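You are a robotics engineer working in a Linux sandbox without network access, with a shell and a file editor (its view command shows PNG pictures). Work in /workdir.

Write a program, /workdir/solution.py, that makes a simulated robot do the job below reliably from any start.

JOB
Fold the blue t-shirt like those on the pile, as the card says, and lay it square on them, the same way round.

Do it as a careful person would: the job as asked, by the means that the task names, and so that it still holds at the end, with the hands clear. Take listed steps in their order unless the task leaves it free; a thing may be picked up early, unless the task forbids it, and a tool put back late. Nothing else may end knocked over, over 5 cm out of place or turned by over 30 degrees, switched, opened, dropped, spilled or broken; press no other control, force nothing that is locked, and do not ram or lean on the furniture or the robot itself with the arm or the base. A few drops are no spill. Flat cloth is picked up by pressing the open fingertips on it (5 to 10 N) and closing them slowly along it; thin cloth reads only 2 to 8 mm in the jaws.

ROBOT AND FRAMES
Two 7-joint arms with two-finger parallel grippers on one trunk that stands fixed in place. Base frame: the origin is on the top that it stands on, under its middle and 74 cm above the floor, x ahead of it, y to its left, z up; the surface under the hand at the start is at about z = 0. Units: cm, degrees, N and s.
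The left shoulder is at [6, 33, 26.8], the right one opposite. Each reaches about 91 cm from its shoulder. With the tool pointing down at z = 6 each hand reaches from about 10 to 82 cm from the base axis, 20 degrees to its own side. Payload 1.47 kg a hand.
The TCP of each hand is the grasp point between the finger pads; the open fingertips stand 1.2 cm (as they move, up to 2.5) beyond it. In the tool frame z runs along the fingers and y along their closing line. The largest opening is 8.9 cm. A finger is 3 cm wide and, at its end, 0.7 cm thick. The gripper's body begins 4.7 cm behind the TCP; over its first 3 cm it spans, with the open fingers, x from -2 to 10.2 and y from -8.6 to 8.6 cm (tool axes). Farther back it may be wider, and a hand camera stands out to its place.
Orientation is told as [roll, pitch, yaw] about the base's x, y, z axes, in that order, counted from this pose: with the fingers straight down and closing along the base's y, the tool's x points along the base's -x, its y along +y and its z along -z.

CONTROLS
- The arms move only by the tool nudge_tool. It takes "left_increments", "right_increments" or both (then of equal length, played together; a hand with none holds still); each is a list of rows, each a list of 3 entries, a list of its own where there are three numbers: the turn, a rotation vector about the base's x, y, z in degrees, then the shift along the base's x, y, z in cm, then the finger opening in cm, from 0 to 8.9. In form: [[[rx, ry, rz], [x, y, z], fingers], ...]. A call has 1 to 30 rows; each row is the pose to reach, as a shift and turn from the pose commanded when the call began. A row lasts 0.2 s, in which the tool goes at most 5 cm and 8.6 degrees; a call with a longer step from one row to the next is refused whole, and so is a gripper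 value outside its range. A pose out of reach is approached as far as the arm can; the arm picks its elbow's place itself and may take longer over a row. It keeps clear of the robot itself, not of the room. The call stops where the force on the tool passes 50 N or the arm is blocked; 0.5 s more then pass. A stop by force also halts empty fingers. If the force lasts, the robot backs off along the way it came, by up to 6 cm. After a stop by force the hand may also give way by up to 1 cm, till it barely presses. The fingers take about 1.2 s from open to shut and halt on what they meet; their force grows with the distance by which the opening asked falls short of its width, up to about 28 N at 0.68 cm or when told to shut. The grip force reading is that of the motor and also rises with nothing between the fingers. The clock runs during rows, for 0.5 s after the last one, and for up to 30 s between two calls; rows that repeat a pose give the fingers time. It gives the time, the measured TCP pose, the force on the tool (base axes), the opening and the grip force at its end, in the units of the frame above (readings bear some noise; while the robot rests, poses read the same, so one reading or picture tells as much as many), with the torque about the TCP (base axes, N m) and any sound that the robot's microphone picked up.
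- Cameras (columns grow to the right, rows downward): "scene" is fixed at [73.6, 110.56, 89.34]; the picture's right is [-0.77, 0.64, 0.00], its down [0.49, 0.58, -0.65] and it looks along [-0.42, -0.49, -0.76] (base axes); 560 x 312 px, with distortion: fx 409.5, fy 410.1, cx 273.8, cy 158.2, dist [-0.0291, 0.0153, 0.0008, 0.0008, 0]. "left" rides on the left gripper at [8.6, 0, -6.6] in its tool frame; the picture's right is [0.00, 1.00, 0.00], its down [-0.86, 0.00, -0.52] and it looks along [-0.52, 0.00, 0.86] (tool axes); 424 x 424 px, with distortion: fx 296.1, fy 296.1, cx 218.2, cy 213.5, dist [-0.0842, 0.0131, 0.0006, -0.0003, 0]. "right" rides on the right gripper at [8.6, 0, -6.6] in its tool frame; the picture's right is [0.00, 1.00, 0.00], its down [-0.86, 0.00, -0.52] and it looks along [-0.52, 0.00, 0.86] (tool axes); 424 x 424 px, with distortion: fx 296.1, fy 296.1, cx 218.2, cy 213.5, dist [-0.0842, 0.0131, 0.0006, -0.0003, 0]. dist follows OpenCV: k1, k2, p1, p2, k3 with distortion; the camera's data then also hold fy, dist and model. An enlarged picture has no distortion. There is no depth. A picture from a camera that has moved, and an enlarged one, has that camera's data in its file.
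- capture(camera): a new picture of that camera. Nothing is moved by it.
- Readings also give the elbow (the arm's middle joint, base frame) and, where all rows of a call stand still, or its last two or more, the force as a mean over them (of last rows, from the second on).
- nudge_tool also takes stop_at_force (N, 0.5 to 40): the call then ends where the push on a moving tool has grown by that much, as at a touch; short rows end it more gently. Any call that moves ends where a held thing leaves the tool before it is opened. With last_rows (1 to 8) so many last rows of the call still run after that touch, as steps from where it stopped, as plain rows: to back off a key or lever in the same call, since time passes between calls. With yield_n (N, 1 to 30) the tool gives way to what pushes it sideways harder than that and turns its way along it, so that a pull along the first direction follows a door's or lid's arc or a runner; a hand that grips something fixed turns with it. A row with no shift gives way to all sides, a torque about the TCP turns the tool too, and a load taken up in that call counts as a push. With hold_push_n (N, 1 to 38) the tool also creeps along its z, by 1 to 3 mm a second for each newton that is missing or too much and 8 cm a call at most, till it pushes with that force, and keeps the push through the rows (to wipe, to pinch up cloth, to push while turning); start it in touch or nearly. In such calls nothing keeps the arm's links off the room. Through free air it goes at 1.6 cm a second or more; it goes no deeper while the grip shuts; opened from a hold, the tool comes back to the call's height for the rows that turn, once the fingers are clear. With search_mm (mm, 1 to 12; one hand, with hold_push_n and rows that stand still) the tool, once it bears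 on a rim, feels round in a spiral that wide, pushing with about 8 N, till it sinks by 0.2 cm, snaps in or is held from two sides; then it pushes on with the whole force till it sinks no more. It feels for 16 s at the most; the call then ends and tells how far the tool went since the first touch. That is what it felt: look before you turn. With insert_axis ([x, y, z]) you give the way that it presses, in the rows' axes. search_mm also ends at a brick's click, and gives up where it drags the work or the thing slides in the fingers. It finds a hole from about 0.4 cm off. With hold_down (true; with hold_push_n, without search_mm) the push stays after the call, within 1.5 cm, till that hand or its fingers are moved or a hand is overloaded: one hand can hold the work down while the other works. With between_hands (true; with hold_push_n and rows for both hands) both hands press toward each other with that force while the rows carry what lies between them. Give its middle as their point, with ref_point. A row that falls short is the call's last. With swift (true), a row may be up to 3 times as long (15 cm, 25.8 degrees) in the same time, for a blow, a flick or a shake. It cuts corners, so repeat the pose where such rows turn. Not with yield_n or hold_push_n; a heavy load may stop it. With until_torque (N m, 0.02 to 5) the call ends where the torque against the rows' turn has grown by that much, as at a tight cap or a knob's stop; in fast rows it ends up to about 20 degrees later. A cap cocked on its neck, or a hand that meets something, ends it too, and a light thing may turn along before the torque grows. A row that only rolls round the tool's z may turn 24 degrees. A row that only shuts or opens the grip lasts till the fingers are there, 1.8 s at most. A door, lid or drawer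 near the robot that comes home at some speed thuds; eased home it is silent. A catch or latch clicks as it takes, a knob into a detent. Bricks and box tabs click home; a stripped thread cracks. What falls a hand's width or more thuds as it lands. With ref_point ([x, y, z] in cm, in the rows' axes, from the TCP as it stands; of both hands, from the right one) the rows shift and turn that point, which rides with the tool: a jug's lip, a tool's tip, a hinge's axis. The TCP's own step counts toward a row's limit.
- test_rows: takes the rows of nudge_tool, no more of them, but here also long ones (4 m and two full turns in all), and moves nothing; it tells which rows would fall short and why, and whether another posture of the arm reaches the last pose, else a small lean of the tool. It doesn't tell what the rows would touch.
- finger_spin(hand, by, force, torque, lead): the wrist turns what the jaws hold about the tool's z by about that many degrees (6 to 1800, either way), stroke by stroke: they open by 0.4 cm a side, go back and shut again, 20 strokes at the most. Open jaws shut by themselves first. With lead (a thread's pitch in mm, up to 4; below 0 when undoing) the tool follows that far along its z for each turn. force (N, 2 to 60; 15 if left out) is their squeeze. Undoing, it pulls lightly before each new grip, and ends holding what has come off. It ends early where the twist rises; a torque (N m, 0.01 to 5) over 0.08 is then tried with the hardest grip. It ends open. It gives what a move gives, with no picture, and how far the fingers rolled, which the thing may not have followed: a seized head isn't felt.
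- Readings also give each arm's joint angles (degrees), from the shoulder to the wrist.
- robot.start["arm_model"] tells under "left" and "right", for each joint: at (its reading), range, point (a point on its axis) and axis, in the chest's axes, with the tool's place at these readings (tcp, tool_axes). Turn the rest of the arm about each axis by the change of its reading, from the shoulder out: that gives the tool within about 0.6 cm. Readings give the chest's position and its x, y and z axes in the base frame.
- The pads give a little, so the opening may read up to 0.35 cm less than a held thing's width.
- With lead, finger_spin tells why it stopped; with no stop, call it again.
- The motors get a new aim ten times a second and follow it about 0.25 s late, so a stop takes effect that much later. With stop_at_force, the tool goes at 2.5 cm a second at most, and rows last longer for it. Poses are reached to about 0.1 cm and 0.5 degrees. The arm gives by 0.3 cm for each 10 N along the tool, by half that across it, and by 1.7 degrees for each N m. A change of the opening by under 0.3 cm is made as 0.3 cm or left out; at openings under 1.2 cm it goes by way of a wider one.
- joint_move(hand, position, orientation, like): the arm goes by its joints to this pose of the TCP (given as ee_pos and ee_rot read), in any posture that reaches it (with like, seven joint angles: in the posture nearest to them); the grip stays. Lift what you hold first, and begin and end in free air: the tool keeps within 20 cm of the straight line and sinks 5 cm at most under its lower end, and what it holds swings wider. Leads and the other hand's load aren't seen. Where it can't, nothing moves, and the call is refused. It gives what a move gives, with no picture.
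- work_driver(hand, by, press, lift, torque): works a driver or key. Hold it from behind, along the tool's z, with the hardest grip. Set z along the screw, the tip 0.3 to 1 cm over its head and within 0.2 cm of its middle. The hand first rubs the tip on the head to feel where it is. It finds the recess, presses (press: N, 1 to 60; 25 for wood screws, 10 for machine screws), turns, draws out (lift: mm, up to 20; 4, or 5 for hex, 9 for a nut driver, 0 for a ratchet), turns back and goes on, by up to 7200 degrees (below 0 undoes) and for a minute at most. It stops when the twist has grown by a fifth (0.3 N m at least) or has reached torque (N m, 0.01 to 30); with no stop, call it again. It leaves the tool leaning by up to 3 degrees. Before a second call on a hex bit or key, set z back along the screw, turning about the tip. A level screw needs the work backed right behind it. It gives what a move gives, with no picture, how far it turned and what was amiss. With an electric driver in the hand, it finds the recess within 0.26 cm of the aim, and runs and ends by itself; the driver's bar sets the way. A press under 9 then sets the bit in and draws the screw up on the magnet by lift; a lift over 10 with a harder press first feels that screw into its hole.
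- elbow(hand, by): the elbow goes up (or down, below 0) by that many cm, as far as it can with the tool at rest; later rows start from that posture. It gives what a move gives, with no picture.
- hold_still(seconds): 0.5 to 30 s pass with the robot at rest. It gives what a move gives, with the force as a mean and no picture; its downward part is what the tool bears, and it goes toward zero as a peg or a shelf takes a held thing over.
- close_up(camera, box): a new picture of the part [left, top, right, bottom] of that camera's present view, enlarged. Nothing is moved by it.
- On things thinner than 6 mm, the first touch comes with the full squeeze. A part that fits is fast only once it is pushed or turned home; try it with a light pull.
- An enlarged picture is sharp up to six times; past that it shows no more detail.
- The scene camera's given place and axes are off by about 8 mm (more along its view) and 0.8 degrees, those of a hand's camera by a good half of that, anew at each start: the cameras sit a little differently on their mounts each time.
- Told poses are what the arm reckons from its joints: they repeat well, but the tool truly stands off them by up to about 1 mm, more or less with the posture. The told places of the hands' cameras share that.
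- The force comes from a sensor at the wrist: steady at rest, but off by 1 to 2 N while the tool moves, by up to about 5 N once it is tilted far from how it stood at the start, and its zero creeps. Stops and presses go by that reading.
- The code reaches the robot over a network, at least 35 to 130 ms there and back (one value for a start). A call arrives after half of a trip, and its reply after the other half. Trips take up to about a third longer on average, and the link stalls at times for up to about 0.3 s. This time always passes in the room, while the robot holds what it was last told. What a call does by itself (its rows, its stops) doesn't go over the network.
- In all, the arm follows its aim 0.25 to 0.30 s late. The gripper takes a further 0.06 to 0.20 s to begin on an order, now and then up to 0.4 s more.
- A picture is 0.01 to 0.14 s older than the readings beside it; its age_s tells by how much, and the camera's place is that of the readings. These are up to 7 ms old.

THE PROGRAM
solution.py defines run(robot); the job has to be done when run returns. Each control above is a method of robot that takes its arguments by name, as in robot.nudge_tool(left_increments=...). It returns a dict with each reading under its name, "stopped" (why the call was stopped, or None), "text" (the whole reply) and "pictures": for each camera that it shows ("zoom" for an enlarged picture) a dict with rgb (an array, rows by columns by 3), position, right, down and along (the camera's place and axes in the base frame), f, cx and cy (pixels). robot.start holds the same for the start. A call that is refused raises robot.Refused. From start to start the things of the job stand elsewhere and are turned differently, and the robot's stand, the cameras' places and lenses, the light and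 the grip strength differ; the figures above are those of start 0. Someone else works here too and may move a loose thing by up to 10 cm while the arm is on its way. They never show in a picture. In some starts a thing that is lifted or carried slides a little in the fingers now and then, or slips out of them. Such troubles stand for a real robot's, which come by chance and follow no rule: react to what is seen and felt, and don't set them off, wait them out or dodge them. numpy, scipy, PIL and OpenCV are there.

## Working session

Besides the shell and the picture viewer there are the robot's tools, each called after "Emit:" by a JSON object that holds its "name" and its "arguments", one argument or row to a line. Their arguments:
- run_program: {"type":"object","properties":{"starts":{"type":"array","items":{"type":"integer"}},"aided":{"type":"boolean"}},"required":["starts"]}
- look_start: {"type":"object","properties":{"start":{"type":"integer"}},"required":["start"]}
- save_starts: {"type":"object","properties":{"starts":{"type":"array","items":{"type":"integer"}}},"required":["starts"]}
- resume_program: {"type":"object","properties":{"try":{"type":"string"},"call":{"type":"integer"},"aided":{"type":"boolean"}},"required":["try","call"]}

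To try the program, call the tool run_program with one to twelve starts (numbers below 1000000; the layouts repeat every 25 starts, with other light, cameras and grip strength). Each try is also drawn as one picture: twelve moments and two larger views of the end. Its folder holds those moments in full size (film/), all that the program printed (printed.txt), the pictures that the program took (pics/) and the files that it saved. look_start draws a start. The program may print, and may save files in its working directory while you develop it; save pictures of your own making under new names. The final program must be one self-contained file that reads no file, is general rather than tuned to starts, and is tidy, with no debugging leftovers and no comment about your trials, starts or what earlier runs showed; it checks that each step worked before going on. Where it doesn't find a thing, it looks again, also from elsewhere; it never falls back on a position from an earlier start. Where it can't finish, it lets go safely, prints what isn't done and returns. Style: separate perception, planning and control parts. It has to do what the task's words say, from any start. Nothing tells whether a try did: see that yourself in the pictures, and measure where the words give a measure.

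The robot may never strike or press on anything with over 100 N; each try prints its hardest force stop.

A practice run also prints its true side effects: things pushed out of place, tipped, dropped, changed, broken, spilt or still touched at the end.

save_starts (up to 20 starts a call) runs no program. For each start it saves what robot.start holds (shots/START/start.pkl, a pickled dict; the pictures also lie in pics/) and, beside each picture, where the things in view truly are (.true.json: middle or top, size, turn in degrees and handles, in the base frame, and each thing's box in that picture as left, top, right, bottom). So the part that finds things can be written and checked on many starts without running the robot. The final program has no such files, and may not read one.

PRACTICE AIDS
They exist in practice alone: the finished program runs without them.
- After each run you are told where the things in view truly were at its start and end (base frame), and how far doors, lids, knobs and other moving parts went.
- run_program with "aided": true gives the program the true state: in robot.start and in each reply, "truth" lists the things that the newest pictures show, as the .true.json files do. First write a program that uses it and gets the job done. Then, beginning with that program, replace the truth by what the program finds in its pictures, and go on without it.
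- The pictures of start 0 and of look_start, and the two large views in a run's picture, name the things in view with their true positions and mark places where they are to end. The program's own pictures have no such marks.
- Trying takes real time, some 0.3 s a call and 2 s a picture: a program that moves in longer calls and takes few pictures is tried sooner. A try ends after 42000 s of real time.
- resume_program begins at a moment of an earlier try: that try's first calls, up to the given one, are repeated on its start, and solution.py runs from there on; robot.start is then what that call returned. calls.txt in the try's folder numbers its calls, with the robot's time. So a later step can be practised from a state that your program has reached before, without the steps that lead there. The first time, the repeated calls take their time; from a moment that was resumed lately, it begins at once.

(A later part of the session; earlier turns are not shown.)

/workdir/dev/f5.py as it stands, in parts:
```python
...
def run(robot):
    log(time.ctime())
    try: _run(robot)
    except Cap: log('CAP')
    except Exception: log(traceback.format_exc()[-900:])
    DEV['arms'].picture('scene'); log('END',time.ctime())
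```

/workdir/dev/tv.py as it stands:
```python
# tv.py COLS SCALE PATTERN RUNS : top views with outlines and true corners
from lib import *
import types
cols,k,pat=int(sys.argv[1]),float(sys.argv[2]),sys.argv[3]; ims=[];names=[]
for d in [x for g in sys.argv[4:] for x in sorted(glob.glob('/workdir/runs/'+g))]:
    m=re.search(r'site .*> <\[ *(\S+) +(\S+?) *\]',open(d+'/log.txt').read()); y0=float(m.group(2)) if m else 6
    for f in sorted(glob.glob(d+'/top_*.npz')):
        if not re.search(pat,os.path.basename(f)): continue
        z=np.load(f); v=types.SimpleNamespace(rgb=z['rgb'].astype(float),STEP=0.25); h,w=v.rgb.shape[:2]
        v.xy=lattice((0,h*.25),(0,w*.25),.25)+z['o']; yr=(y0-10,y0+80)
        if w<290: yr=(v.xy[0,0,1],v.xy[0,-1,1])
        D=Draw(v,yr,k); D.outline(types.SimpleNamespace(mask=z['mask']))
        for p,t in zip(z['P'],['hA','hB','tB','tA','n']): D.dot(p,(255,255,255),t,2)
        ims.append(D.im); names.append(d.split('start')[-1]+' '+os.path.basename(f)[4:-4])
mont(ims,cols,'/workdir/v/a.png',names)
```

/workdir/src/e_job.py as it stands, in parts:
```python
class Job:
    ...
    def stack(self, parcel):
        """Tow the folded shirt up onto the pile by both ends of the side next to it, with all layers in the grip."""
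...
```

```bash
cd /workdir; cat dev/dbg.py dev/f4.py dev/f5.py dev/mk.sh dev/ed.py dev/sh.py dev/lg.sh; cat /tmp/y.py
```

```text
# ---- development only
import time, pickle, json, os, traceback
np.set_printoptions(precision=1,suppress=True,linewidth=200)
def log(*a): print(*a,file=open('log.txt','a'))
Arms.force=lambda s,h:s.to_base.inv().apply(s.state[h+"_wrist_force"])
_call=Arms.call
DEV={}
def _dcall(s,name,**k):
    t=time.time(); s.n=getattr(s,'n',0)+1; DEV['arms']=s
    try: r=_call(s,name,**k)
    except Trouble as e:
        log(f'#{s.n} REFUSED',e); raise
    if name in('capture','close_up'):
        out=[]
        for th in r.get('truth') or []:
            if th['name']=='blue t-shirt':
                s.P=P=s.to_base.inv().apply(np.array(th['own_corners']+[th['neck']])); out+=['TRUTH',*P,'C',*s.to_base.inv().apply(np.array(th['corners']))[:,:2],'open',th['lies_open'],'top',th['top_z'],{k:v for k,v in th.items() if k not in('name','centre','corners','top_z','own_corners','lies_open','neck','box')} or '']
            elif th['name'].startswith('folded') and th['centre'][2]>2: out+=['PILE',s.to_base.inv().apply(th['centre'])[:2],round(wrap(th['yaw']-90-s.angle,180),1)]
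        log(f"#{s.n} pic {k.get('camera')}",*out)
    else:
        extra=[l for l in r['text'].split('\n') if 'reach' in l or 'short' in l or 'sound' in l or 'heard' in l]
        log(f"#{s.n} {name[:5]} real {time.time()-t:.0f} t={s.state['clock']}",*[f"| {h[0]} {s.tip(h)} F{s.force(h)} o{s.state[h+'_opening']} q{[int(q) for q in s.state[h+'_joint angles']]}" for h in HANDS if h+'_increments' in k or k.get('hand')==h],(r.get('stopped') or '')[:110],*extra)
    return r
Arms.call=_dcall
def fmt(o):
    if isinstance(o,Placement): return f"<{o.origin} {o.angle:.1f} {getattr(o,'size','')}{round(getattr(o,'width',0)) or ''}>"
    if isinstance(o,Aim): return f"Aim({o.tip} y{o.yaw and round(o.yaw)})"
    if isinstance(o,(tuple,list)): return '('+' '.join(fmt(x) for x in o)+')'
    if isinstance(o,dict): return ' '.join(k[0]+':'+fmt(v) for k,v in o.items())
    if isinstance(o,float): return f'{o:.1f}'
    return str(o) if isinstance(o,(str,int,np.ndarray)) else ''
def enc(o):
    if isinstance(o,dict): return {k:enc(v) for k,v in o.items()}
    if isinstance(o,list): return [enc(v) for v in o]
    if type(o).__name__ in globals() and hasattr(o,'__dict__') and not isinstance(o,Rotation): return ('@'+type(o).__name__,enc(o.__dict__))
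    return o
def dec(o):
    if isinstance(o,tuple) and len(o)==2 and isinstance(o[0],str) and o[0][0]=='@':
        x=object.__new__(globals()[o[0][1:]]); x.__dict__.update(dec(o[1])); return x
    if isinstance(o,dict): return {k:dec(v) for k,v in o.items()}
    if isinstance(o,list): return [dec(v) for v in o]
    return o
def _wrap(name,f,job=False):
    def g(*a,**k):
        old=DEV.get('step')
        if job:
            j=a[0]; n=getattr(j.arms,'n',0); log('>>',name,fmt(a[1:])); DEV['step']=name if name not in('pinch','look','slide') else DEV.get('step')
            if name not in('pinch','look','slide'): pickle.dump(enc(dict(angle=j.arms.angle,aims=j.arms.aims,site=j.site,n=n,bias=j.arms.camera_bias)),open(f'ck_{n:03d}_{name}.pkl','wb'))
        try: r=f(*a,**k)
        except Exception as e:
            log('!!',name,repr(e)[:150]); raise
        finally: DEV['step']=old
        if fmt(r): log('  =',name,fmt(r))
        if name in('open_out','fold_outer_side'): prof(r)
        return r
    return g
for _n in list(vars(Job)):
    if _n[0]!='_' and callable(getattr(Job,_n)) and _n not in('go','carry','touch','release','look','view_from','mind_time','look_at_pile','look_at_stack','held_spots','look_at_heap','withdraw','send'): setattr(Job,_n,_wrap(_n,getattr(Job,_n),True))
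for _n in 'find_pile find_edge find_collar loose_end tail_end find_hem find_sleeve folding_line free_run sideways_shift next_push find_sleeve_tip'.split():
    if _n in globals(): globals()[_n]=_wrap(_n,globals()[_n])
_pi=Parcel.__init__
def _dpi(p,o): _pi(p,o); log('  parcel',fmt(p),'mark',fmt(p.mark),'collar',p.shows_collar())
Parcel.__init__=_dpi
Parcel.bulge=_wrap('bulge',Parcel.bulge)
Parcel.placed_on=_wrap('placed_on',Parcel.placed_on)
_shirt=TopView.cloth
def _dshirt(v,*a,**k):
    o=None
    try: o=_shirt(v,*a,**k); return o
    finally:
        A=DEV['arms']; np.savez_compressed(f"top_{A.n:03d}_{DEV['step']}.npz",rgb=v.rgb.astype(np.uint8),o=v.xy[0,0],mask=o.mask if o else is_blue(v.rgb),P=getattr(A,'P',np.zeros((0,3))))
TopView.cloth=_dshirt
_carry=Job.carry
def _dcarry(j,*st,**k):
    try: _carry(j,*st,**k)
    finally:
        if DEV['step'] in FILM: j.arms.picture('scene')
Job.carry=_dcarry
FILM=('stack',);FILM0=('turn_over','lay_out','fold_outer_side','fold_outer_sleeve','fold_across','stack_by_fold','stack_by_sides','stack')
def restore(job,d,ck):
    import glob
    c=dec(pickle.load(open(f'/workdir/runs/{d}/{ck}.pkl','rb')))
    job.arms.set_frame(c['angle']); job.arms.aims=c['aims']; job.site=c['site']; job.arms.camera_bias=c.get('bias',{'left':np.array([0.8,0])}); job.arms.n=c['n']; DEV['arms']=job.arms
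def prof(s):
    vs=range(6,66,6); sd=Strip.sides(s,vs); log('  frame',fmt(s),'miss',round(s.miss,1),'len',s.outline.extent(s,90,0),'corner',s.inner(s.corner) if hasattr(s,'corner') else ''); log('  inner',sd[:,0]); log('  outer',sd[:,1]); log('  width',sd.sum(1)); return s
def check(j):
    DEV['step']='check'; s=j.site
    TopView(j.view_from(Site.lookout(s.pile.origin,50)),s.edge,s.pile.origin[1]+np.array([-40,30]),4.5).cloth()
TIME_LIMIT=1000; FILM=()
_run=run
_survey=Job.survey
def _s(j):
    _survey(j); s=j.site; log('site',s.edge,fmt(s.pile),fmt(s.bed)); log('end',s.end,'park',fmt(s.parking),'clear',s.clearing,'stand',fmt(s.stand),'bias',j.arms.camera_bias)
Job.survey=_s
def run(robot):
    log(time.ctime())
    try: _run(robot)
    except Exception: log(traceback.format_exc()[-900:])
    DEV['arms'].picture('scene'); log('END',time.ctime())
_di=Drape.__init__
def _dd(d,o,l,s): _di(d,o,l,s); log('  drape reach',round(d.reach),fmt(d.lowest),'hem',bool(d.hem),'L',bool(d.left_sleeve),'R',bool(d.right_sleeve))
Drape.__init__=_dd
TIME_LIMIT=2000; CAP=930; FILM=()
_run=run
_survey=Job.survey
class Cap(BaseException): pass
_c2=Arms.call
def _c3(s,name,**k):
    if s.state['clock']>CAP and name!='capture': raise Cap()
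    return _c2(s,name,**k)
Arms.call=_c3
_di=Drape.__init__
def _dd(d,o,l,s): _di(d,o,l,s); log('  drape reach',round(d.reach),fmt(d.lowest),'hem',bool(d.hem),'L',bool(d.left_sleeve),'R',bool(d.right_sleeve))
Drape.__init__=_dd
Parcel.edge_miss=_wrap('edge_miss',Parcel.edge_miss)
_lay=Job.lay_out
def _l(j,*a):
    r=_lay(j,*a)
    if DEV.get('again'): raise Cap()
    return r
Job.lay_out=_l
_cs=Job.check_stack
def _k(j,*a):
    DEV['again']=1; _cs(j,*a); log('STACKED OK'); j.pile_under_top=Placement([0,0],0); raise Trouble('forced retry')
Job.check_stack=_k
_le=loose_end
def loose_end(o,s,m):
    if DEV.pop('middle',0):
        log('SHUFFLE'); return Corner(o.points.mean(0)+[3,0],0,120)
    return _le(o,s,m)
def _s(j):
    _survey(j); s=j.site; log('site',s.edge,fmt(s.pile),fmt(s.bed)); log('end',s.end,'park',fmt(s.parking),'clear',s.clearing,'stand',fmt(s.stand),'bias',j.arms.camera_bias)
    DEV['middle']=np.random.default_rng(int(s.edge*1e4)).random()<0.3
Job.survey=_s
def run(robot):
    log(time.ctime())
    try: _run(robot)
    except Cap: log('CAP')
    except Exception: log(traceback.format_exc()[-900:])
    DEV['arms'].picture('scene'); log('END',time.ctime())
#!/bin/bash
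cd /workdir
cat src/[a-e]_*.py dev/dbg.py $1 > solution.py
python -c "exec(open('solution.py').read())"; python -m pyflakes solution.py 2>/dev/null; date
import os
os.chdir('/workdir')
def sub(f,a,b,n=1):
    s=open(f).read(); assert s.count(a)>=1,(f,a); open(f,'w').write(s.replace(a,b) if n==0 else s.replace(a,b,n))
def between(f,a,b,new):
    s=open(f).read(); i=s.index(a); j=s.index(b,i) if b else len(s); open(f,'w').write(s[:i]+new+s[j:])
A,B,C,D,E=['src/'+x for x in('a_base.py','b_sight.py','c_plan.py','d_control.py','e_job.py')]
from lib import *
import types
def outline_of(f):
    z=np.load(f); v=object.__new__(TopView); v.rgb=z['rgb'].astype(np.float32); h,w=v.rgb.shape[:2]
    v.xy=lattice((0,h*.25),(0,w*.25),.25)+z['o']; v.rgb=balanced(v.rgb); return v.cloth(),z['P']
if __name__=='__main__':
  ims=[];names=[]
  for f in [x for g in sys.argv[1:] for x in sorted(glob.glob('/workdir/runs/'+g+'/top_*drape.npz'))]:
    o,P=outline_of(f); c=max(o.corners(),key=lambda c:c.origin[0]-0.1*c.width); tip=c.origin
    seam = SLEEVE_TIP - SHOULDER
    ring = tip + np.linalg.norm(seam) * heading(np.arange(-75.0, -135.0, -0.5)).T
    turn = Placement([0, 0], bearing(tip - ring[(o.depth(ring) > 0).argmax()]) - bearing(seam))
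    s = Placement(tip - turn.outer(SLEEVE_TIP), turn.angle)
    marks = np.concatenate([along(SHOULDER_LINE[:2])[::-1] * [-1, 1], along(SHOULDER_LINE)])
    d=o.depth(s.outer(marks)); print(f[14:],round(s.angle),round(c.width),d.min().round(1),d.max().round(1),'neck',s.inner(P[4,:2]),'tB',s.inner(P[2,:2]),bool(find_shoulder(o,tip)),bool(find_hem(o,o.view.xy[-1,0,0]-24)))
    if not find_hem(o,o.view.xy[-1,0,0]-24):
        y=o.view.xy[0,0,1]; D=Draw(o.view,(y+21,y+111),1.5); D.outline(o); D.line(s.outer(marks)); D.dot(s.outer(SHOULDER_GRIP)); ims.append(D.im); names.append(f[14:-4])
  mont(ims,3,'/workdir/v/a.png',names)
#!/bin/bash
sed -e 's/ q\[[^]]*\]//g' -e 's/stopped in row \([0-9]*\) (\([a-z]*\) hand): the force on the tool changed.*/TOUCH/' -e 's/  */ /g' -e 's/\[ /[/g' -e 's/ \]/]/g' -e 's/nudge real/n/' /workdir/runs/$1/log.txt | cut -c1-${2:-200}
from sh import *
for d in sorted(glob.glob('/workdir/runs/03[4-6]*')+glob.glob('/workdir/runs/040*')):
    T=open(d+'/log.txt').read(); edge=float(re.search(r'site (\S+)',T).group(1))
    for blk in T.split('>> fold_across')[1:]:
        m=re.search(r'>> finish_parcel.*?#(\d+) pic left',blk,re.S)
        if not m: continue
        f=d+'/top_%03d_finish_parcel.npz'%int(m.group(1))
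        if not os.path.exists(f): continue
        blk=blk[:m.end()]
        try: o,P=outline_of(f); p=Parcel(o)
        except Trouble: continue
        b=[]
        for side in (-1,1):
            sh,*hem=[o.extent(p,90*side,side*(p.size[0]/2-down)) for down in (4.6,10,12)]; b.append(max(hem)-sh)
        dr=re.search(r'sideways_shift (\S+)',blk); ln=re.search(r'folding_line <\[ *(\S+) +(\S+?) *\] (\S+)',blk)
        st=re.search(r'<\[ *(\S+) +(\S+?) *\] (\S+)',blk); S=Placement([float(st.group(1)),float(st.group(2))],float(st.group(3)))
        tips=[np.array([[float(x) for x in t.split()] for t in re.findall(r'\| [lr] \[([^]]*)\]',l)]) for l in blk.split('\n') if len(re.findall(r'\| [lr] ',l))==2]
        i=[k for k,t in enumerate(tips) if 16<t[0,2]<18][0]
        g=S.inner(tips[i-1][:,:2]); e=S.inner(tips[i+1][:,:2])
        sf=sorted(x for x in glob.glob(d+'/top_*fold_outer_side.npz') if x<f)[-1]; so,SP=outline_of(sf)
        sd=Strip.sides(types.SimpleNamespace(outline=so,turned=S.turned),[7,60])
        after=[o.extent(S,180,-v) for v in (e[0,1]-6,)]+[o.extent(S,0,v) for v in (e[1,1]-6,)]
        print(d[-12:].replace('_start','/'),round(edge),'peek in/out',np.round(b,1),'drift',dr and dr.group(1),'lineang',round(float(ln.group(3))-S.angle,1),'grip',g[:,0].round(1),'sh',sd[0].round(1),'hem',sd[1].round(1),'land',e[:,0].mean().round(1),'after',np.round(after,1),'turn',round(p.angle+90-S.angle,1),'mark',p.mark.origin[1].round(1))
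```

```bash
cd /workdir/dev; sed -i "s#03\[4-6\]#03[5-6]#" /tmp/y.py; PYTHONPATH=.:$PYTHONPATH python /tmp/y.py
```

```text
/035/52 41 peek in/out [ 5.8 -0.2] drift 0.4 lineang 3.4 grip [-11.6  11.9] sh [13.8 13.5] hem [13.2 13.5] land -1.3 after [13.2 14. ] turn 2.0 mark 0.1
/035/54 38 peek in/out [0. 1.] drift -1.3 lineang 4.2 grip [-11.8  12.7] sh [14.  14.2] hem [13.5 13.8] land -2.4 after [15.8 11.8] turn 8.8 mark -0.6
/035/57 41 peek in/out [ 0.5 -0.4] drift 0.1 lineang 3.8 grip [-11.4  12.5] sh [13.8 14. ] hem [13.9 13.8] land -0.3 after [14.5 14. ] turn 4.2 mark 0.4
/035/59 37 peek in/out [0.2 0.2] drift -1.3 lineang 0.5 grip [-11.9  12.2] sh [14.  13.8] hem [13.2 13.2] land -1.3 after [15.5 12. ] turn 3.0 mark 0.3
/035/62 37 peek in/out [0.2 0. ] drift 1.0 lineang -0.2 grip [-12.4  11.9] sh [14.5 13.5] hem [13.5 13.2] land 0.8 after [13.  16.2] turn 8.9 mark 2.3
/035/64 37 peek in/out [0.2 1.2] drift -0.3 lineang 0.1 grip [-11.7  11.9] sh [13.8 13.5] hem [13.2 13.2] land -0.6 after [16.2 13. ] turn -0.6 mark -0.2
/035/67 37 peek in/out [12.4 -0.2] drift -0.8 lineang 1.2 grip [-11.6  13.6] sh [13.8 15.2] hem [13.5 13.5] land 0.6 after [14.  14.5] turn 1.0 mark -0.6
/035/90 52 peek in/out [-0.1  0.5] drift 0.1 lineang 3.5 grip [-11.5  12.5] sh [13.5 14. ] hem [13.2 13.2] land -0.6 after [14.2 13.8] turn 5.0 mark 0.1
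/035/98 57 peek in/out [-0.2  0.2] drift 0.2 lineang 0.7 grip [-12.  12.] sh [14.  13.5] hem [13.6 13.8] land -0.0 after [13.8 14. ] turn 1.3 mark -0.1
036/200 62 peek in/out [ 0.  -0.2] drift -1.1 lineang 0.3 grip [-12.  13.] sh [14.  14.5] hem [13.2 13.2] land -0.6 after [16.  12.8] turn 0.3 mark 0.1
036/201 42 peek in/out [0.8 0. ] drift -1.2 lineang 2.6 grip [-11.9  12.1] sh [14.  13.8] hem [13.  13.5] land -1.5 after [16. 12.] turn 7.3 mark 0.2
036/203 42 peek in/out [ 1.9 -0.8] drift 2.6 lineang 2.5 grip [-12.1  11.7] sh [14.2 13.2] hem [13.5 13. ] land 0.8 after [13.  14.5] turn 6.6 mark -0.8
036/203 42 peek in/out [0.  0.5] drift -0.5 lineang 2.1 grip [-11.6  12.4] sh [13.8 14. ] hem [13.2 13.2] land -0.8 after [14.8 12.5] turn 4.3 mark -0.4
036/205 42 peek in/out [0.5 0.1] drift -2.0 lineang 1.6 grip [-10.2  12.9] sh [13.9 14.2] hem [13.5 13.5] land -0.4 after [15.  13.4] turn 3.3 mark 0.2
036/206 37 peek in/out [1.  0.2] drift 0.3 lineang -0.2 grip [-12.6  12.1] sh [14.6 13.8] hem [13.5 13.2] land -1.4 after [16.4 13.2] turn 5.4 mark -1.7
036/208 42 peek in/out [0.1 1.2] drift 0.5 lineang 2.4 grip [-11.9  11.6] sh [13.8 13.5] hem [13.8 13.8] land -1.0 after [15.  13.5] turn 4.1 mark 0.3
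036/210 42 peek in/out [0. 2.] drift -1.0 lineang -0.2 grip [-11.7  11.5] sh [14. 13.] hem [13.5 13.5] land -1.4 after [15.5 12.2] turn 2.9 mark 0.6
036/210 42 peek in/out [-0.5  0.9] drift -0.2 lineang 0.2 grip [-11.9  12.1] sh [14.2 13.5] hem [13.8 13.2] land -0.1 after [14. 14.] turn 0.3 mark 0.5
036/211 52 peek in/out [-0.2  0.4] drift 0.3 lineang 1.6 grip [-11.8  12. ] sh [13.8 13.5] hem [13.2 13.2] land 0.3 after [13.2 13.5] turn 2.8 mark -0.1
036/213 38 peek in/out [0.  0.2] drift -0.1 lineang 0.9 grip [-11.3  13.1] sh [13.5 14.8] hem [14.  13.8] land 0.8 after [13.8 14.2] turn 0.7 mark -0.0
036/216 42 peek in/out [0. 0.] drift 0.4 lineang 3.1 grip [-11.9  11.4] sh [14. 13.] hem [13.5 13.4] land -1.4 after [15.4 12.5] turn 6.0 mark 0.8
036/218 42 peek in/out [0.2 0.5] drift -0.4 lineang 2.0 grip [-11.4  11.8] sh [13.5 13.5] hem [13.2 13.2] land -0.6 after [14.8 13.2] turn 5.9 mark 0.7
036/219 36 peek in/out [ 1.2 -0.6] drift 1.0 lineang 0.5 grip [-11.4  12.6] sh [13.5 14.2] hem [13.5 13.5] land 2.2 after [12.5 17. ] turn -0.9 mark 0.1
040/302 42 peek in/out [0.1 0.5] drift 0.3 lineang 2.5 grip [-11.9  11.9] sh [14.  13.5] hem [13.8 14. ] land -0.5 after [13.8 13.8] turn 4.5 mark -0.2
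040/302 42 peek in/out [0. 0.] drift 0.1 lineang 3.4 grip [-11.9  11.8] sh [14.1 13.5] hem [13.5 13.4] land -1.2 after [14.5 12.8] turn 7.3 mark 0.1
040/304 37 peek in/out [0.  0.8] drift 0.3 lineang 4.3 grip [-12.   12.1] sh [14.  13.8] hem [13.2 13. ] land -0.2 after [13.2 14.2] turn 7.2 mark -0.1
040/307 42 peek in/out [ 1.5 -0.5] drift 1.1 lineang 2.8 grip [-11.5  12.2] sh [13.5 13.8] hem [14.2 14. ] land 1.0 after [13.4 15.4] turn 3.4 mark 0.3
040/309 37 peek in/out [ 1.  -0.2] drift 0.1 lineang 0.4 grip [-11.7  12.3] sh [13.8 14. ] hem [14.  13.5] land 0.8 after [13.8 14.8] turn 0.2 mark 0.0
040/312 37 peek in/out [ 2.2 -0.5] drift 0.1 lineang 0.5 grip [-11.2  12.3] sh [13.5 14. ] hem [14.2 14. ] land 1.2 after [13.5 16. ] turn 7.1 mark 0.8
040/315 52 peek in/out [0.5 1. ] drift 1.8 lineang 2.0 grip [-11.9  11.9] sh [14.  13.5] hem [13.5 13.2] land 1.0 after [13.  14.8] turn 2.7 mark 0.2
040/317 36 peek in/out [ 1.8 -0.5] drift 0.6 lineang 0.4 grip [-11.4  12.1] sh [13.5 13.8] hem [13.5 13.5] land 1.4 after [12.8 15. ] turn 1.1 mark 0.3
040/317 36 peek in/out [ 0.4 -0.1] drift -0.3 lineang 0.6 grip [-11.4  12.8] sh [13.5 14.5] hem [13.5 13.8] land 0.7 after [13.5 14.5] turn 0.0 mark 0.3
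040/320 42 peek in/out [ 0.2 -0.1] drift -0.8 lineang 2.0 grip [-12.   12.9] sh [14.  14.5] hem [13.2 13.5] land -1.2 after [15.2 12.8] turn 4.3 mark 0.4
040/323 56 peek in/out [-0.5  1.6] drift 0.0 lineang 1.1 grip [-11.6  11. ] sh [13.6 12.5] hem [13.2 13.2] land -1.5 after [14. 13.] turn 4.0 mark -0.4
040/324 37 peek in/out [-0.2 -0.2] drift -0.6 lineang 0.8 grip [-11.9  13.7] sh [14.  15.2] hem [14.  13.8] land 0.1 after [14.6 13.5] turn 0.8 mark 0.0
```

```bash
cd /workdir; dev/lg.sh 040_start302 220 | awk '/>> turn_round/{f=1} f{print} /!! turn_round/{exit}' | head -80
```

```text
>> turn_round (<[16.9 42.7] -84.9 [36.9 28.6]>)
#140 n 2 t=388.2 | l [3.1 69.7 45.9] F[0.3 0.1 -0.2] o8.83 
#141 joint real 3 t=391.6 | r [16.8 42.8 18.] F[-0.3 0.4 0.] o8.88 
>> slide (right (<[16.9 42.7] -84.9 [36.9 28.6]> <[18.3 35.] -80.7 > <[18.3 35.] -55.2 > <[18.3 35.] -25.5 > <[18.3 35.] 3.4 > <[23.3 8.] 3.4 >) (3 -2))
#142 n 7 t=393.2 | r [15.2 39.6 2.3] F[0. 0.6 0.5] o8.88 
#143 n 55 t=395.5 | r [15.2 39.6 -0.4] F[-0.5 0.2 2.3] o8.88 TOUCH
#144 n 219 t=402.1 | r [23.4 23.1 -0.8] F[-0.6 2.7 7.7] o8.95 
#145 n 76 t=404.4 | r [26.4 6.4 -0.7] F[-0.6 2.6 8.] o9.0 
#146 n 27 t=406.6 | r [26.4 6.2 13.7] F[-0.4 0.4 -0.1] o8.88 
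#147 n 3 t=410.4 | l [23.3 7.9 48.] F[-0. -0.3 0.1] o8.83 | r [58.5 -18.1 35.] F[-0.1 0.6 0.1] o8.88 
#148 joint real 2 t=412.2 | r [58.5 -18. 35.] F[-0.4 0.4 0.] o8.88 
#149 pic left TRUTH [12.4 5.5 0.9] [15.7 14.4 1.] [22.2 13.7 0.9] [19.5 14.3 2.3] [7.4 14. 0.2] C [35.2 -10.4] [45.1 15.9] [12.4 25.6] [4.9 0.2] open 0.29 top 4.2 
 parcel <[23.6 8.2] -17.7 [36.5 28.3]> mark <[0.2 -0.2] 1.0 > collar True
#150 n 3 t=416.2 | l [3. 69.6 46.] F[0.1 0.1 0.1] o8.83 
#151 joint real 2 t=418.3 | r [23.6 8.1 18.] F[0.1 0.7 0.3] o8.88 
>> slide (right (<[23.6 8.2] -17.7 [36.5 28.3]> <[23.3 8.] -0.0 >) (3 -2))
#152 n 6 t=420.2 | r [25.8 5.3 2.2] F[-0.7 0.6 0.3] o8.88 
#153 n 66 t=422.7 | r [25.9 5.5 -0.2] F[0.1 1. 2.4] o8.93 TOUCH
#154 n 62 t=424.5 | r [26.4 6. -0.5] F[-0.8 1.3 4.3] o9.0 
#155 n 43 t=426.7 | r [26.3 5.9 13.9] F[0.2 0.5 -0.2] o8.88 
#156 n 3 t=431.1 | l [23.4 8. 48.] F[0. 0.1 0.2] o8.83 | r [58.6 -18. 35.] F[-0.1 0.4 0.] o8.88 
#157 pic left TRUTH [12.6 4.5 0.9] [15.5 13.5 1.] [22. 13.2 0.9] [19.3 13.5 2.3] [7.3 12.7 0.2] C [36. -10.3] [44.9 16.2] [11.8 24.6] [5.4 -1.2] open 0.29 top 4.2 
 parcel <[23.8 7.6] -14.8 [36.5 28.2]> mark <[0.1 -0.2] 0.5 > collar True
#158 n 3 t=435.9 | l [2.9 69.5 46.1] F[0.1 0.1 -0.2] o8.83 
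#159 joint real 2 t=437.8 | r [23.8 7.7 18.] F[-0.1 0.3 0.3] o8.88 
>> slide (right (<[23.8 7.6] -14.8 [36.5 28.2]> <[23.3 8.] -0.0 >) (3 -2))
#160 n 1 t=439.7 | r [26.2 4.9 2.3] F[-0.4 0.6 0.6] o8.88 
#161 n 50 t=442.1 | r [26.2 5. -0.1] F[0.1 0.8 2.4] o8.93 TOUCH
#162 n 53 t=443.9 | r [26.4 6. -0.4] F[-0.5 1.2 3.4] o8.95 
#163 n 26 t=445.3 | r [26.4 5.8 13.9] F[-0.2 0.8 -0.4] o8.88 
#164 n 3 t=449.9 | l [23.4 8.1 48.] F[0.1 0.1 0.1] o8.83 | r [58.4 -18. 35.1] F[-0.1 0.4 -0.3] o8.88 
#165 pic left TRUTH [12.6 4.5 0.9] [15.5 13.5 1.] [22. 13.2 0.9] [19.3 13.5 2.3] [7.3 12.7 0.2] C [36.2 -10.3] [44.9 16.2] [11.8 24.6] [5.4 -1.2] open 0.29 top 4.3 
 parcel <[23.8 7.7] -14.8 [36.4 28.1]> mark <[0.1 -0.3] 0.5 > collar True
#166 n 3 t=454.4 | l [2.9 69.6 46.] F[0. 0.4 -0.2] o8.83 
#167 joint real 2 t=456.5 | r [23.8 7.7 18.] F[-0.5 0.6 -0.2] o8.88 
>> slide (right (<[23.8 7.7] -14.8 [36.4 28.1]> <[23.3 8.] 0.0 >) (3 -2))
#168 n 1 t=458.4 | r [26.2 4.9 2.2] F[-0.4 0.4 0.] o8.88 
#169 n 42 t=460.8 | r [26.2 5.1 -0.2] F[-0.4 0.5 2.9] o8.93 TOUCH
#170 n 55 t=462.6 | r [26.4 6. -0.5] F[-0.4 1.1 3.9] o9.0 
#171 n 29 t=464.0 | r [26.4 5.8 13.9] F[-0.3 0.6 0.] o8.88 
#172 n 3 t=468.5 | l [23.3 8. 48.] F[-0.1 0.1 -0.2] o8.83 | r [58.5 -17.9 35.] F[-0.1 0.3 -0.2] o8.88 
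#173 pic left TRUTH [12.7 4.3 0.9] [15.5 13.4 1.] [22. 13.1 0.9] [19.2 13.4 2.2] [7.3 12.4 0.2] C [36.4 -10.2] [44.9 16.4] [11.7 24.4] [5.6 -1.5] open 0.29 top 4.3 
 parcel <[23.9 7.6] -14.3 [36.5 28.1]> mark <[0.1 -0.3] 0.5 > collar True
!! turn_round Trouble('the folded shirt did not turn')
```

```bash
cd /workdir; for d in runs/035* runs/036* runs/040*; do echo -n "$d: "; dev/lg.sh $(basename $d) 220 | awk '/>> turn_round/{f=1; printf "\n   "} f&&/parcel </{printf "%s ", $4} f&&/ n .*\| r \[[^]]* -?[01]\.[0-9]*\] F/{match($0,/F\[[^]]*\]/); s=substr($0,RSTART,RLENGTH); n=split(s,a," "); printf "(%s ", a[n]} /= turn_round|!! turn_round/{f=0}'; echo; done | tr -d ']' | paste -s -d' ' | sed 's/runs/\nruns/g' | sed 's/  */ /g'
```

```text
runs/035_start111: 
runs/035_start25: 
runs/035_start52: (2.4 (7.9 (7.4 -0.8 
runs/035_start54: (2.5 (7.2 (7.7 1.3 
runs/035_start57: (1.8 (7.3 (6.4 4.7 
runs/035_start59: (2.2 (6.4 (8.1 -1.2 
runs/035_start62: 
runs/035_start64: (1.8 (6.6 (8.2 2.6 
runs/035_start67: (1.6 (6.8 (7.3 5.4 
runs/035_start70: 
runs/035_start90: (2. (7.2 (7.1 2.0 
runs/035_start98: 
runs/036_start200: (2.1 (7.5 (6.8 1.0 
runs/036_start201: (2.9 (7.3 (7.4 -2.3 
runs/036_start203: (1.9 (7.9 (6.9 1.6 
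runs/036_start205: (2. (7.9 (6.4 -1.0 (2.1 (6.2 0.8 
runs/036_start206: (1.5 (7.1 (8.5 -3.4 
runs/036_start208: (2.5 (7.5 (6.9 7.9 
runs/036_start210: (2.8 (7.1 (6.7 -0.2 
runs/036_start211: (2.8 (7.3 (7.7 0.2 
runs/036_start213: (2.1 (6.8 (7.5 7.1 
runs/036_start216: (2.5 (7.5 (7.5 0.2 
runs/036_start218: (1.5 (6.5 (6.9 0.5 
runs/036_start219: (1.6 (7.3 (7.8 2.0 
runs/040_start302: (2.3 (7.7 (8. -17.7 (2.4 (4.3 -14.8 (2.4 (3.4 -14.8 (2.9 (3.9 -14.3 (1.9 (7.6 (10. -3.6 
runs/040_start304: (1.8 (7.5 (7.8 2.2 
runs/040_start307: 
runs/040_start309: (1.7 (6.8 (7.5 -3.3 
runs/040_start312: 
runs/040_start314: 
runs/040_start315: (2.8 (6.5 (7.2 -9.7 (2.8 (3.6 -7.9 (2.9 (4.1 -4.4 
runs/040_start317: (1.8 (6.6 (7.7 1.1 
runs/040_start320: (2.1 (7.2 (7.6 2.2 
runs/040_start322: 
runs/040_start323: 
runs/040_start324: (1.9 (7.7 (7.2 3.4 
```

```bash
cd /workdir; python dev/tv.py 4 1.6 'turn_round|finish_parcel' 040_start302 040_start315
```

```text
(no output)
```

View /workdir/v/a.png

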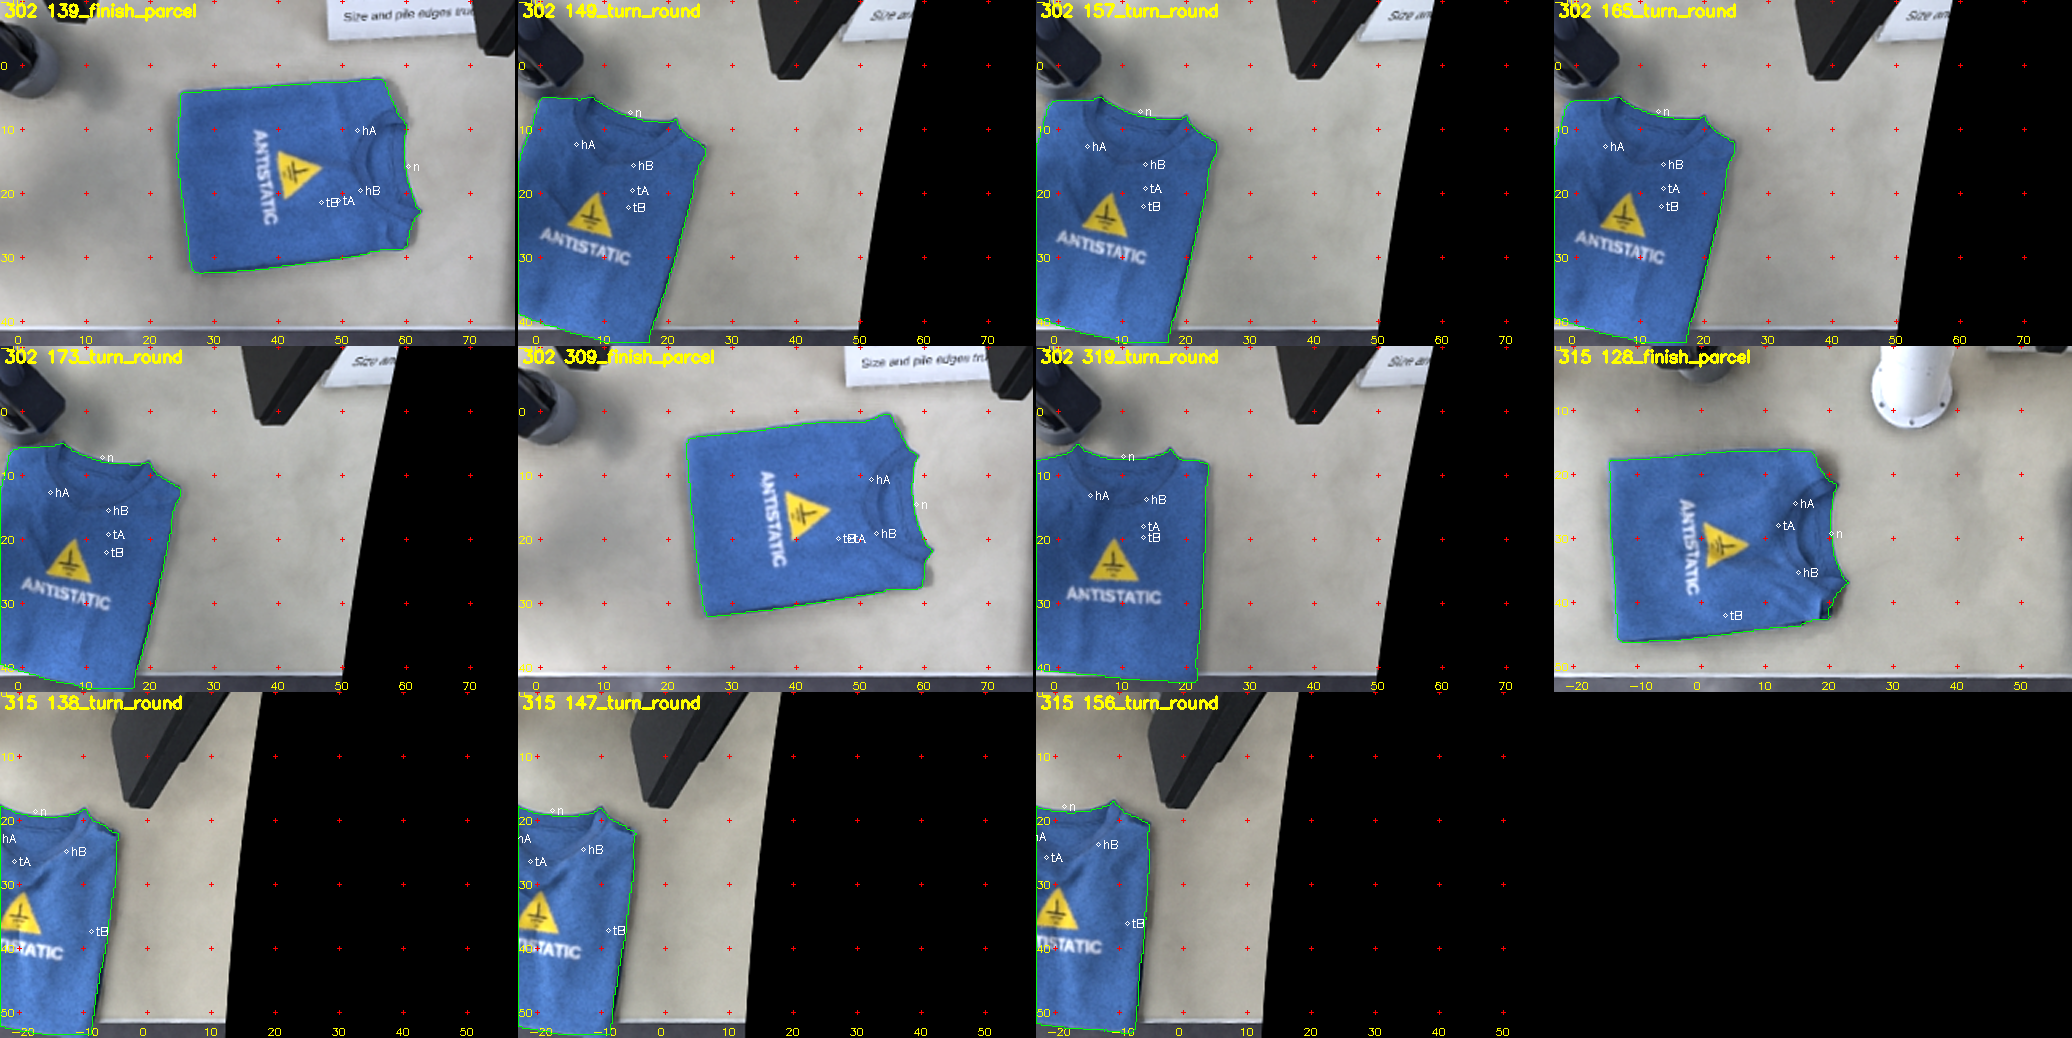

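```bash
cd /workdir/dev; cat > /tmp/y2.py <<'E'
import subprocess,re,numpy as np
T=subprocess.run('PYTHONPATH=.:$PYTHONPATH python /tmp/y.py',shell=True,capture_output=True,text=True).stdout
R=[]
for l in T.strip().split('\n'):
    v=[float(x) for x in re.findall(r'-?\d+\.\d*|-?\d+',l.split('peek')[1])]
    if max(v[:2])<4: R.append(v)
R=np.array(R); names='pin pout drift ang gl gr shi sho hi ho land ai ao turn mark'.split(); D=dict(zip(names,R.T))
y=D['pin']-D['pout']; across=(D['gl']+D['gr'])/2
print(len(y),'mean',y.mean(),'sd',y.std())
F=dict(drift=D['drift'],across=across,ang=D['ang'],land=D['land'],shmid=(D['sho']-D['shi'])/2,hemmid=(D['ho']-D['hi'])/2,rest=D['land']-across-D['drift'],hw=D['hi']+D['ho'],sw=D['shi']+D['sho'])
import itertools
res=[]
for n in (1,2,3,4):
  for c in itertools.combinations(F,n):
    A=np.stack([np.ones(len(y))]+[F[k] for k in c],1); H=A@np.linalg.pinv(A); r=y-H@y; loo=r/(1-np.diag(H))
    res.append((loo.std(),c,(np.linalg.pinv(A)@y).round(2),r.std()))
for r in sorted(res,key=lambda r:r[0])[:14]: print(r)
E
python /tmp/y2.py
```

```text
33 mean 0.11818181818181822 sd 1.1889528230451354
(np.float64(1.017902114183466), ('land',), array([0.28, 0.68]), np.float64(0.9539704922347582))
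(np.float64(1.027334275716086), ('land', 'sw'), array([-9.94,  0.67,  0.37]), np.float64(0.931803130415981))
(np.float64(1.03777924538198), ('land', 'hw'), array([-7.45,  0.63,  0.29]), np.float64(0.941550923835705))
(np.float64(1.041060927410423), ('across', 'land'), array([0.2 , 0.31, 0.65]), np.float64(0.9474258919062372))
(np.float64(1.0458008993170222), ('ang', 'land', 'sw'), array([-10.97,   0.14,   0.73,   0.4 ]), np.float64(0.9138799663983835))
(np.float64(1.0469188042640762), ('ang', 'land'), array([0.09, 0.13, 0.73]), np.float64(0.9399746407566261))
(np.float64(1.0566001206040347), ('land', 'shmid'), array([0.28, 0.64, 0.41]), np.float64(0.9457202607444619))
(np.float64(1.0605716699220575), ('land', 'hw', 'sw'), array([-15.03,   0.63,   0.23,   0.33]), np.float64(0.9240325329277954))
(np.float64(1.0609012355497751), ('drift', 'across'), array([-0.29,  0.8 ,  1.67]), np.float64(0.9495898930182574))
(np.float64(1.0626343691699318), ('across', 'land', 'hw'), array([-6.45,  0.2 ,  0.62,  0.25]), np.float64(0.9388533737167549))
(np.float64(1.0647343609884046), ('across', 'land', 'sw'), array([-1.005e+01, -1.000e-02,  6.700e-01,  3.700e-01]), np.float64(0.9317965873086496))
(np.float64(1.0689920501638432), ('land', 'hemmid'), array([0.31, 0.72, 0.8 ]), np.float64(0.950132103476513))
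(np.float64(1.0725824388501628), ('ang', 'land', 'hw'), array([-6.91,  0.12,  0.68,  0.26]), np.float64(0.9296928797802376))
(np.float64(1.0729457184159044), ('across', 'ang', 'land'), array([0.02, 0.27, 0.12, 0.7 ]), np.float64(0.9347425770965525))
```

```bash
cd /workdir; python dev/tv.py 4 1.3 'lay_out' 040_start322; cp v/a.png v/c.png; python dev/tv.py 4 1.6 'finish_parcel|turn_round|attempt|check_stack' 040_start324; dev/lg.sh 040_start322 200 | grep -v '^#.* n [0-9]* t' | grep -A70 '>> lay_out' | head -90
```

```text
>> lay_out (61.4 6.5)
#70 joint real 1 t=187.1 | l [21.3 46.1 56.] F[0.1 -0. -0.3] o8.89 
#71 joint real 1 t=188.8 | r [58.5 -18. 35.] F[-0.3 0.4 0.5] o8.89 
#72 pic left TRUTH [34.6 74.9 1.3] [11.2 73.1 0.6] [19.2 24.8 1.] [43.4 22.6 -7.9] [14.7 8.6 0.2] C [2.4 9.6] [42.5 17.5] [35.9 74.9] [5.9 71.5] open 0.68 top 4.3 
 = find_collar (<[15.7 7.8] 3.5 > 0.5)
 = lay_out <[15.7 7.8] 2.6 >
>> turn_over (<[15.7 7.8] 2.6 > 0.0)
>> pinch (l:Aim([27.3 71.1 0.] y93) r:Aim([30.5 14.2 0.] y93))
>> spread (57.0)
 = spread 62.0
>> lay_out (61.0 0.0)
#84 joint real 1 t=225.0 | r [58.4 -18. 35.] F[0.1 0.3 0.1] o8.89 
#85 pic left TRUTH [10.2 73.9 0.5] [42.9 67.7 -0.4] [43.6 18.3 -9.7] [21.7 20.9 0.9] [15.9 6.6 0.2] C [2.3 9.3] [42.1 11.9] [42.9 67.7] [2.4 74.6] open 0.75 top 2.9 
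 = find_collar (<[16. 5.9] -4.8 > 0.4)
 = lay_out <[16. 5.9] -3.6 >
 = turn_over <[16. 5.9] -3.6 >
>> turn_over (<[16. 5.9] -3.6 > 6.5)
>> pinch (l:Aim([39.6 66.4 0.] y86) r:Aim([31.7 10.4 0.] y86))
>> spread (56.6)
 = spread 66.3
>> lay_out (63.5 6.5)
#97 joint real 2 t=268.2 | r [58.5 -18. 35.1] F[-0.1 0.5 0.1] o8.85 
#98 pic left TRUTH [28. 69.9 0.2] [16. 70.1 0.6] [22.6 17.8 1.3] [43.6 31.1 -5.5] [16.7 10.6 0.2] C [2.4 9.5] [42. 24.1] [44.3 62.9] [5.3 74.8] open 0.66 top 2.9 
 = find_collar (<[18.5 9.9] 11.0 > 1.1)
!! lay_out Trouble('the shirt does not lie open')
!! turn_over Trouble('the shirt does not lie open')
!! open_out Trouble('the shirt does not lie open')
!! attempt Trouble('the shirt does not lie open')
>> attempt ()
>> pick_up ()
>> put_down ()
>> slide_pile (<[22. 93.5] 0.0 >)
#104 pic left TRUTH [28. 69.9 0.2] [16. 70.1 0.6] [22.6 17.8 1.3] [43.6 31.1 -5.5] [16.7 10.6 0.2] C [2.4 9.5] [42. 24.1] [44.3 62.9] [5.3 74.8] open 0.66 top 2.9 
#106 pic left TRUTH [28. 69.9 0.2] [16. 70.1 0.6] [22.6 17.8 1.3] [43.6 31.1 -5.5] [16.7 10.6 0.2] C [2.4 9.5] [42. 24.1] [44.3 62.9] [5.3 74.8] open 0.66 top 2.9 
 = find_pile <[22.7 92.8] 0.2 >
>> take_heap ()
#108 pic left TRUTH [28. 69.9 0.2] [16. 70.1 0.6] [22.6 17.8 1.3] [43.6 31.1 -5.5] [16.7 10.6 0.2] C [2.4 9.5] [42. 24.1] [44.3 62.9] [5.3 74.8] open 0.66 top 2.9 
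#110 pic left TRUTH [28. 69.9 0.2] [16. 70.1 0.6] [22.6 17.8 1.3] [43.6 31.1 -5.5] [16.7 10.6 0.2] C [2.4 9.5] [42. 24.1] [44.3 62.9] [5.3 74.8] open 0.66 top 2.9 
 = loose_end <[2.6 9.8] -136.7 115>
>> take_end (<[2.6 9.8] -136.7 115>)
>> pinch (r:Aim([4. 11.1 0.] y133))
>> take_tail (right)
#119 pic left TRUTH [22. 41.3 0.2] [18.5 31. 1.1] [29.1 16.5 30.6] [23.5 15.4 0.7] [27.7 7.9 33.9] C [28.9 4.7] [33.3 31.6] [22. 41.3] [11.3 20.3] open 0.15 top 49.7 
 = tail_end <[23.3 41.2] 80.0 127>
>> pinch (l:Aim([23. 39.4 0.] y-10))
>> open_out ()
>> take_by_side ()
>> spread ()
 = spread 69.8
>> drape (69.8 32)
#128 joint real 108 t=353.2 | r [21.3 28. 52.] F[-0.7 -0.3 -0.1] o8.89 
#129 pic right TRUTH [8.8 78.8 7.6] [0.9 65. 0.4] [15.8 21.7 0.1] [15.3 46.8 0.2] [13. 17.3 0.2] C [7.4 10.6] [11.4 10.8] [9.5 82.1] [8.4 82.3] open 0.23 top 10.5 PILE [22.2 92.5] 0.7
 drape reach 9 <[17.3 23.] -4.1 123> hem False L False R False
>> regrip ( 32)
>> pinch (r:Aim([8.3 11.1 0.] y165))
 = regrip 12
>> spread ()
 = spread 68.7
>> drape (68.7 12)
#139 pic right TRUTH [8.1 77.8 7.8] [27.7 60.9 0.2] [16.1 18.1 1.] [36.7 44.2 0.7] [12.4 15.6 0.2] C [4.9 11.] [20.3 17.3] [25.1 65.3] [6.7 80.4] open 0.4 top 10.6 PILE [22.2 92.5] 0.7
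 = find_sleeve <[14.3 13.1] 33.1 >
 drape reach 28 <[36.8 45.8] 17.9 127> hem False L True R False
>> regrip ( 12)
>> pinch (l:Aim([35. 45.2 0.] y108) r:Aim([8.9 9.6 0.] y187))
 = regrip 37
>> spread ()
 = spread 50.4
>> drape (50.4 37)
#151 joint real 36 t=426.3 | r [21.4 28. 52.] F[-0.4 0. -0.4] o8.89 
#152 pic right TRUTH [36.3 59.9 1.1] [39.9 13.3 0.2] [8.2 15.7 7.4] [11.2 58.4 5.5] [14.8 22.4 1.] C [4.7 14.4] [39.7 13.2] [36.4 60.7] [8.3 60.7] open 0.47 top 7.4 PILE [22.2 92.5] 0.7
 drape reach 32 <[39.8 13.] -38.0 102> hem False L False R False
>> regrip ( 37)
>> take_end (<[39.8 13.] -38.0 102>)
>> pinch (r:Aim([38.3 14.2 0.] y52))
>> take_tail (right)
#162 pic left TRUTH [30.6 18.2 7.3] [25.4 13.9 48.6] [22. 23.9 2.1] [28.4 47.4 0.1] [18.9 28.3 0.2] C [20.6 12.1] [32.8 9.7] [30.7 48.9] [14.3 44.7] open 0.22 top 49.9 
 = tail_end <[31.8 47.] 36.8 135>
>> pinch (l:Aim([30.3 45.9 0.] y-53))
 = regrip 32
>> spread ()
 = spread 68.3
>> drape (68.3 32)
#171 pic right TRUTH [17. 43.9 0.9] [13.1 12.9 0.2] [31.6 34.6 0.2] [6.9 75.8 8.6] [17.4 68.2 0.3] C [10.2 12.8] [13.3 11.7] [10.7 79.1] [1.1 73.9] open 0.38 top 11.6 PILE [22.2 92.5] 0.7
 = find_sleeve <[19.7 70.] -231.1 >
 drape reach 23 <[31.1 32.] -37.6 119> hem False L False R True
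>> regrip ( 32)
>> pinch (r:Aim([29.6 33.2 0.] y52))
 = regrip 37
>> spread ()
 = spread 63.4
```

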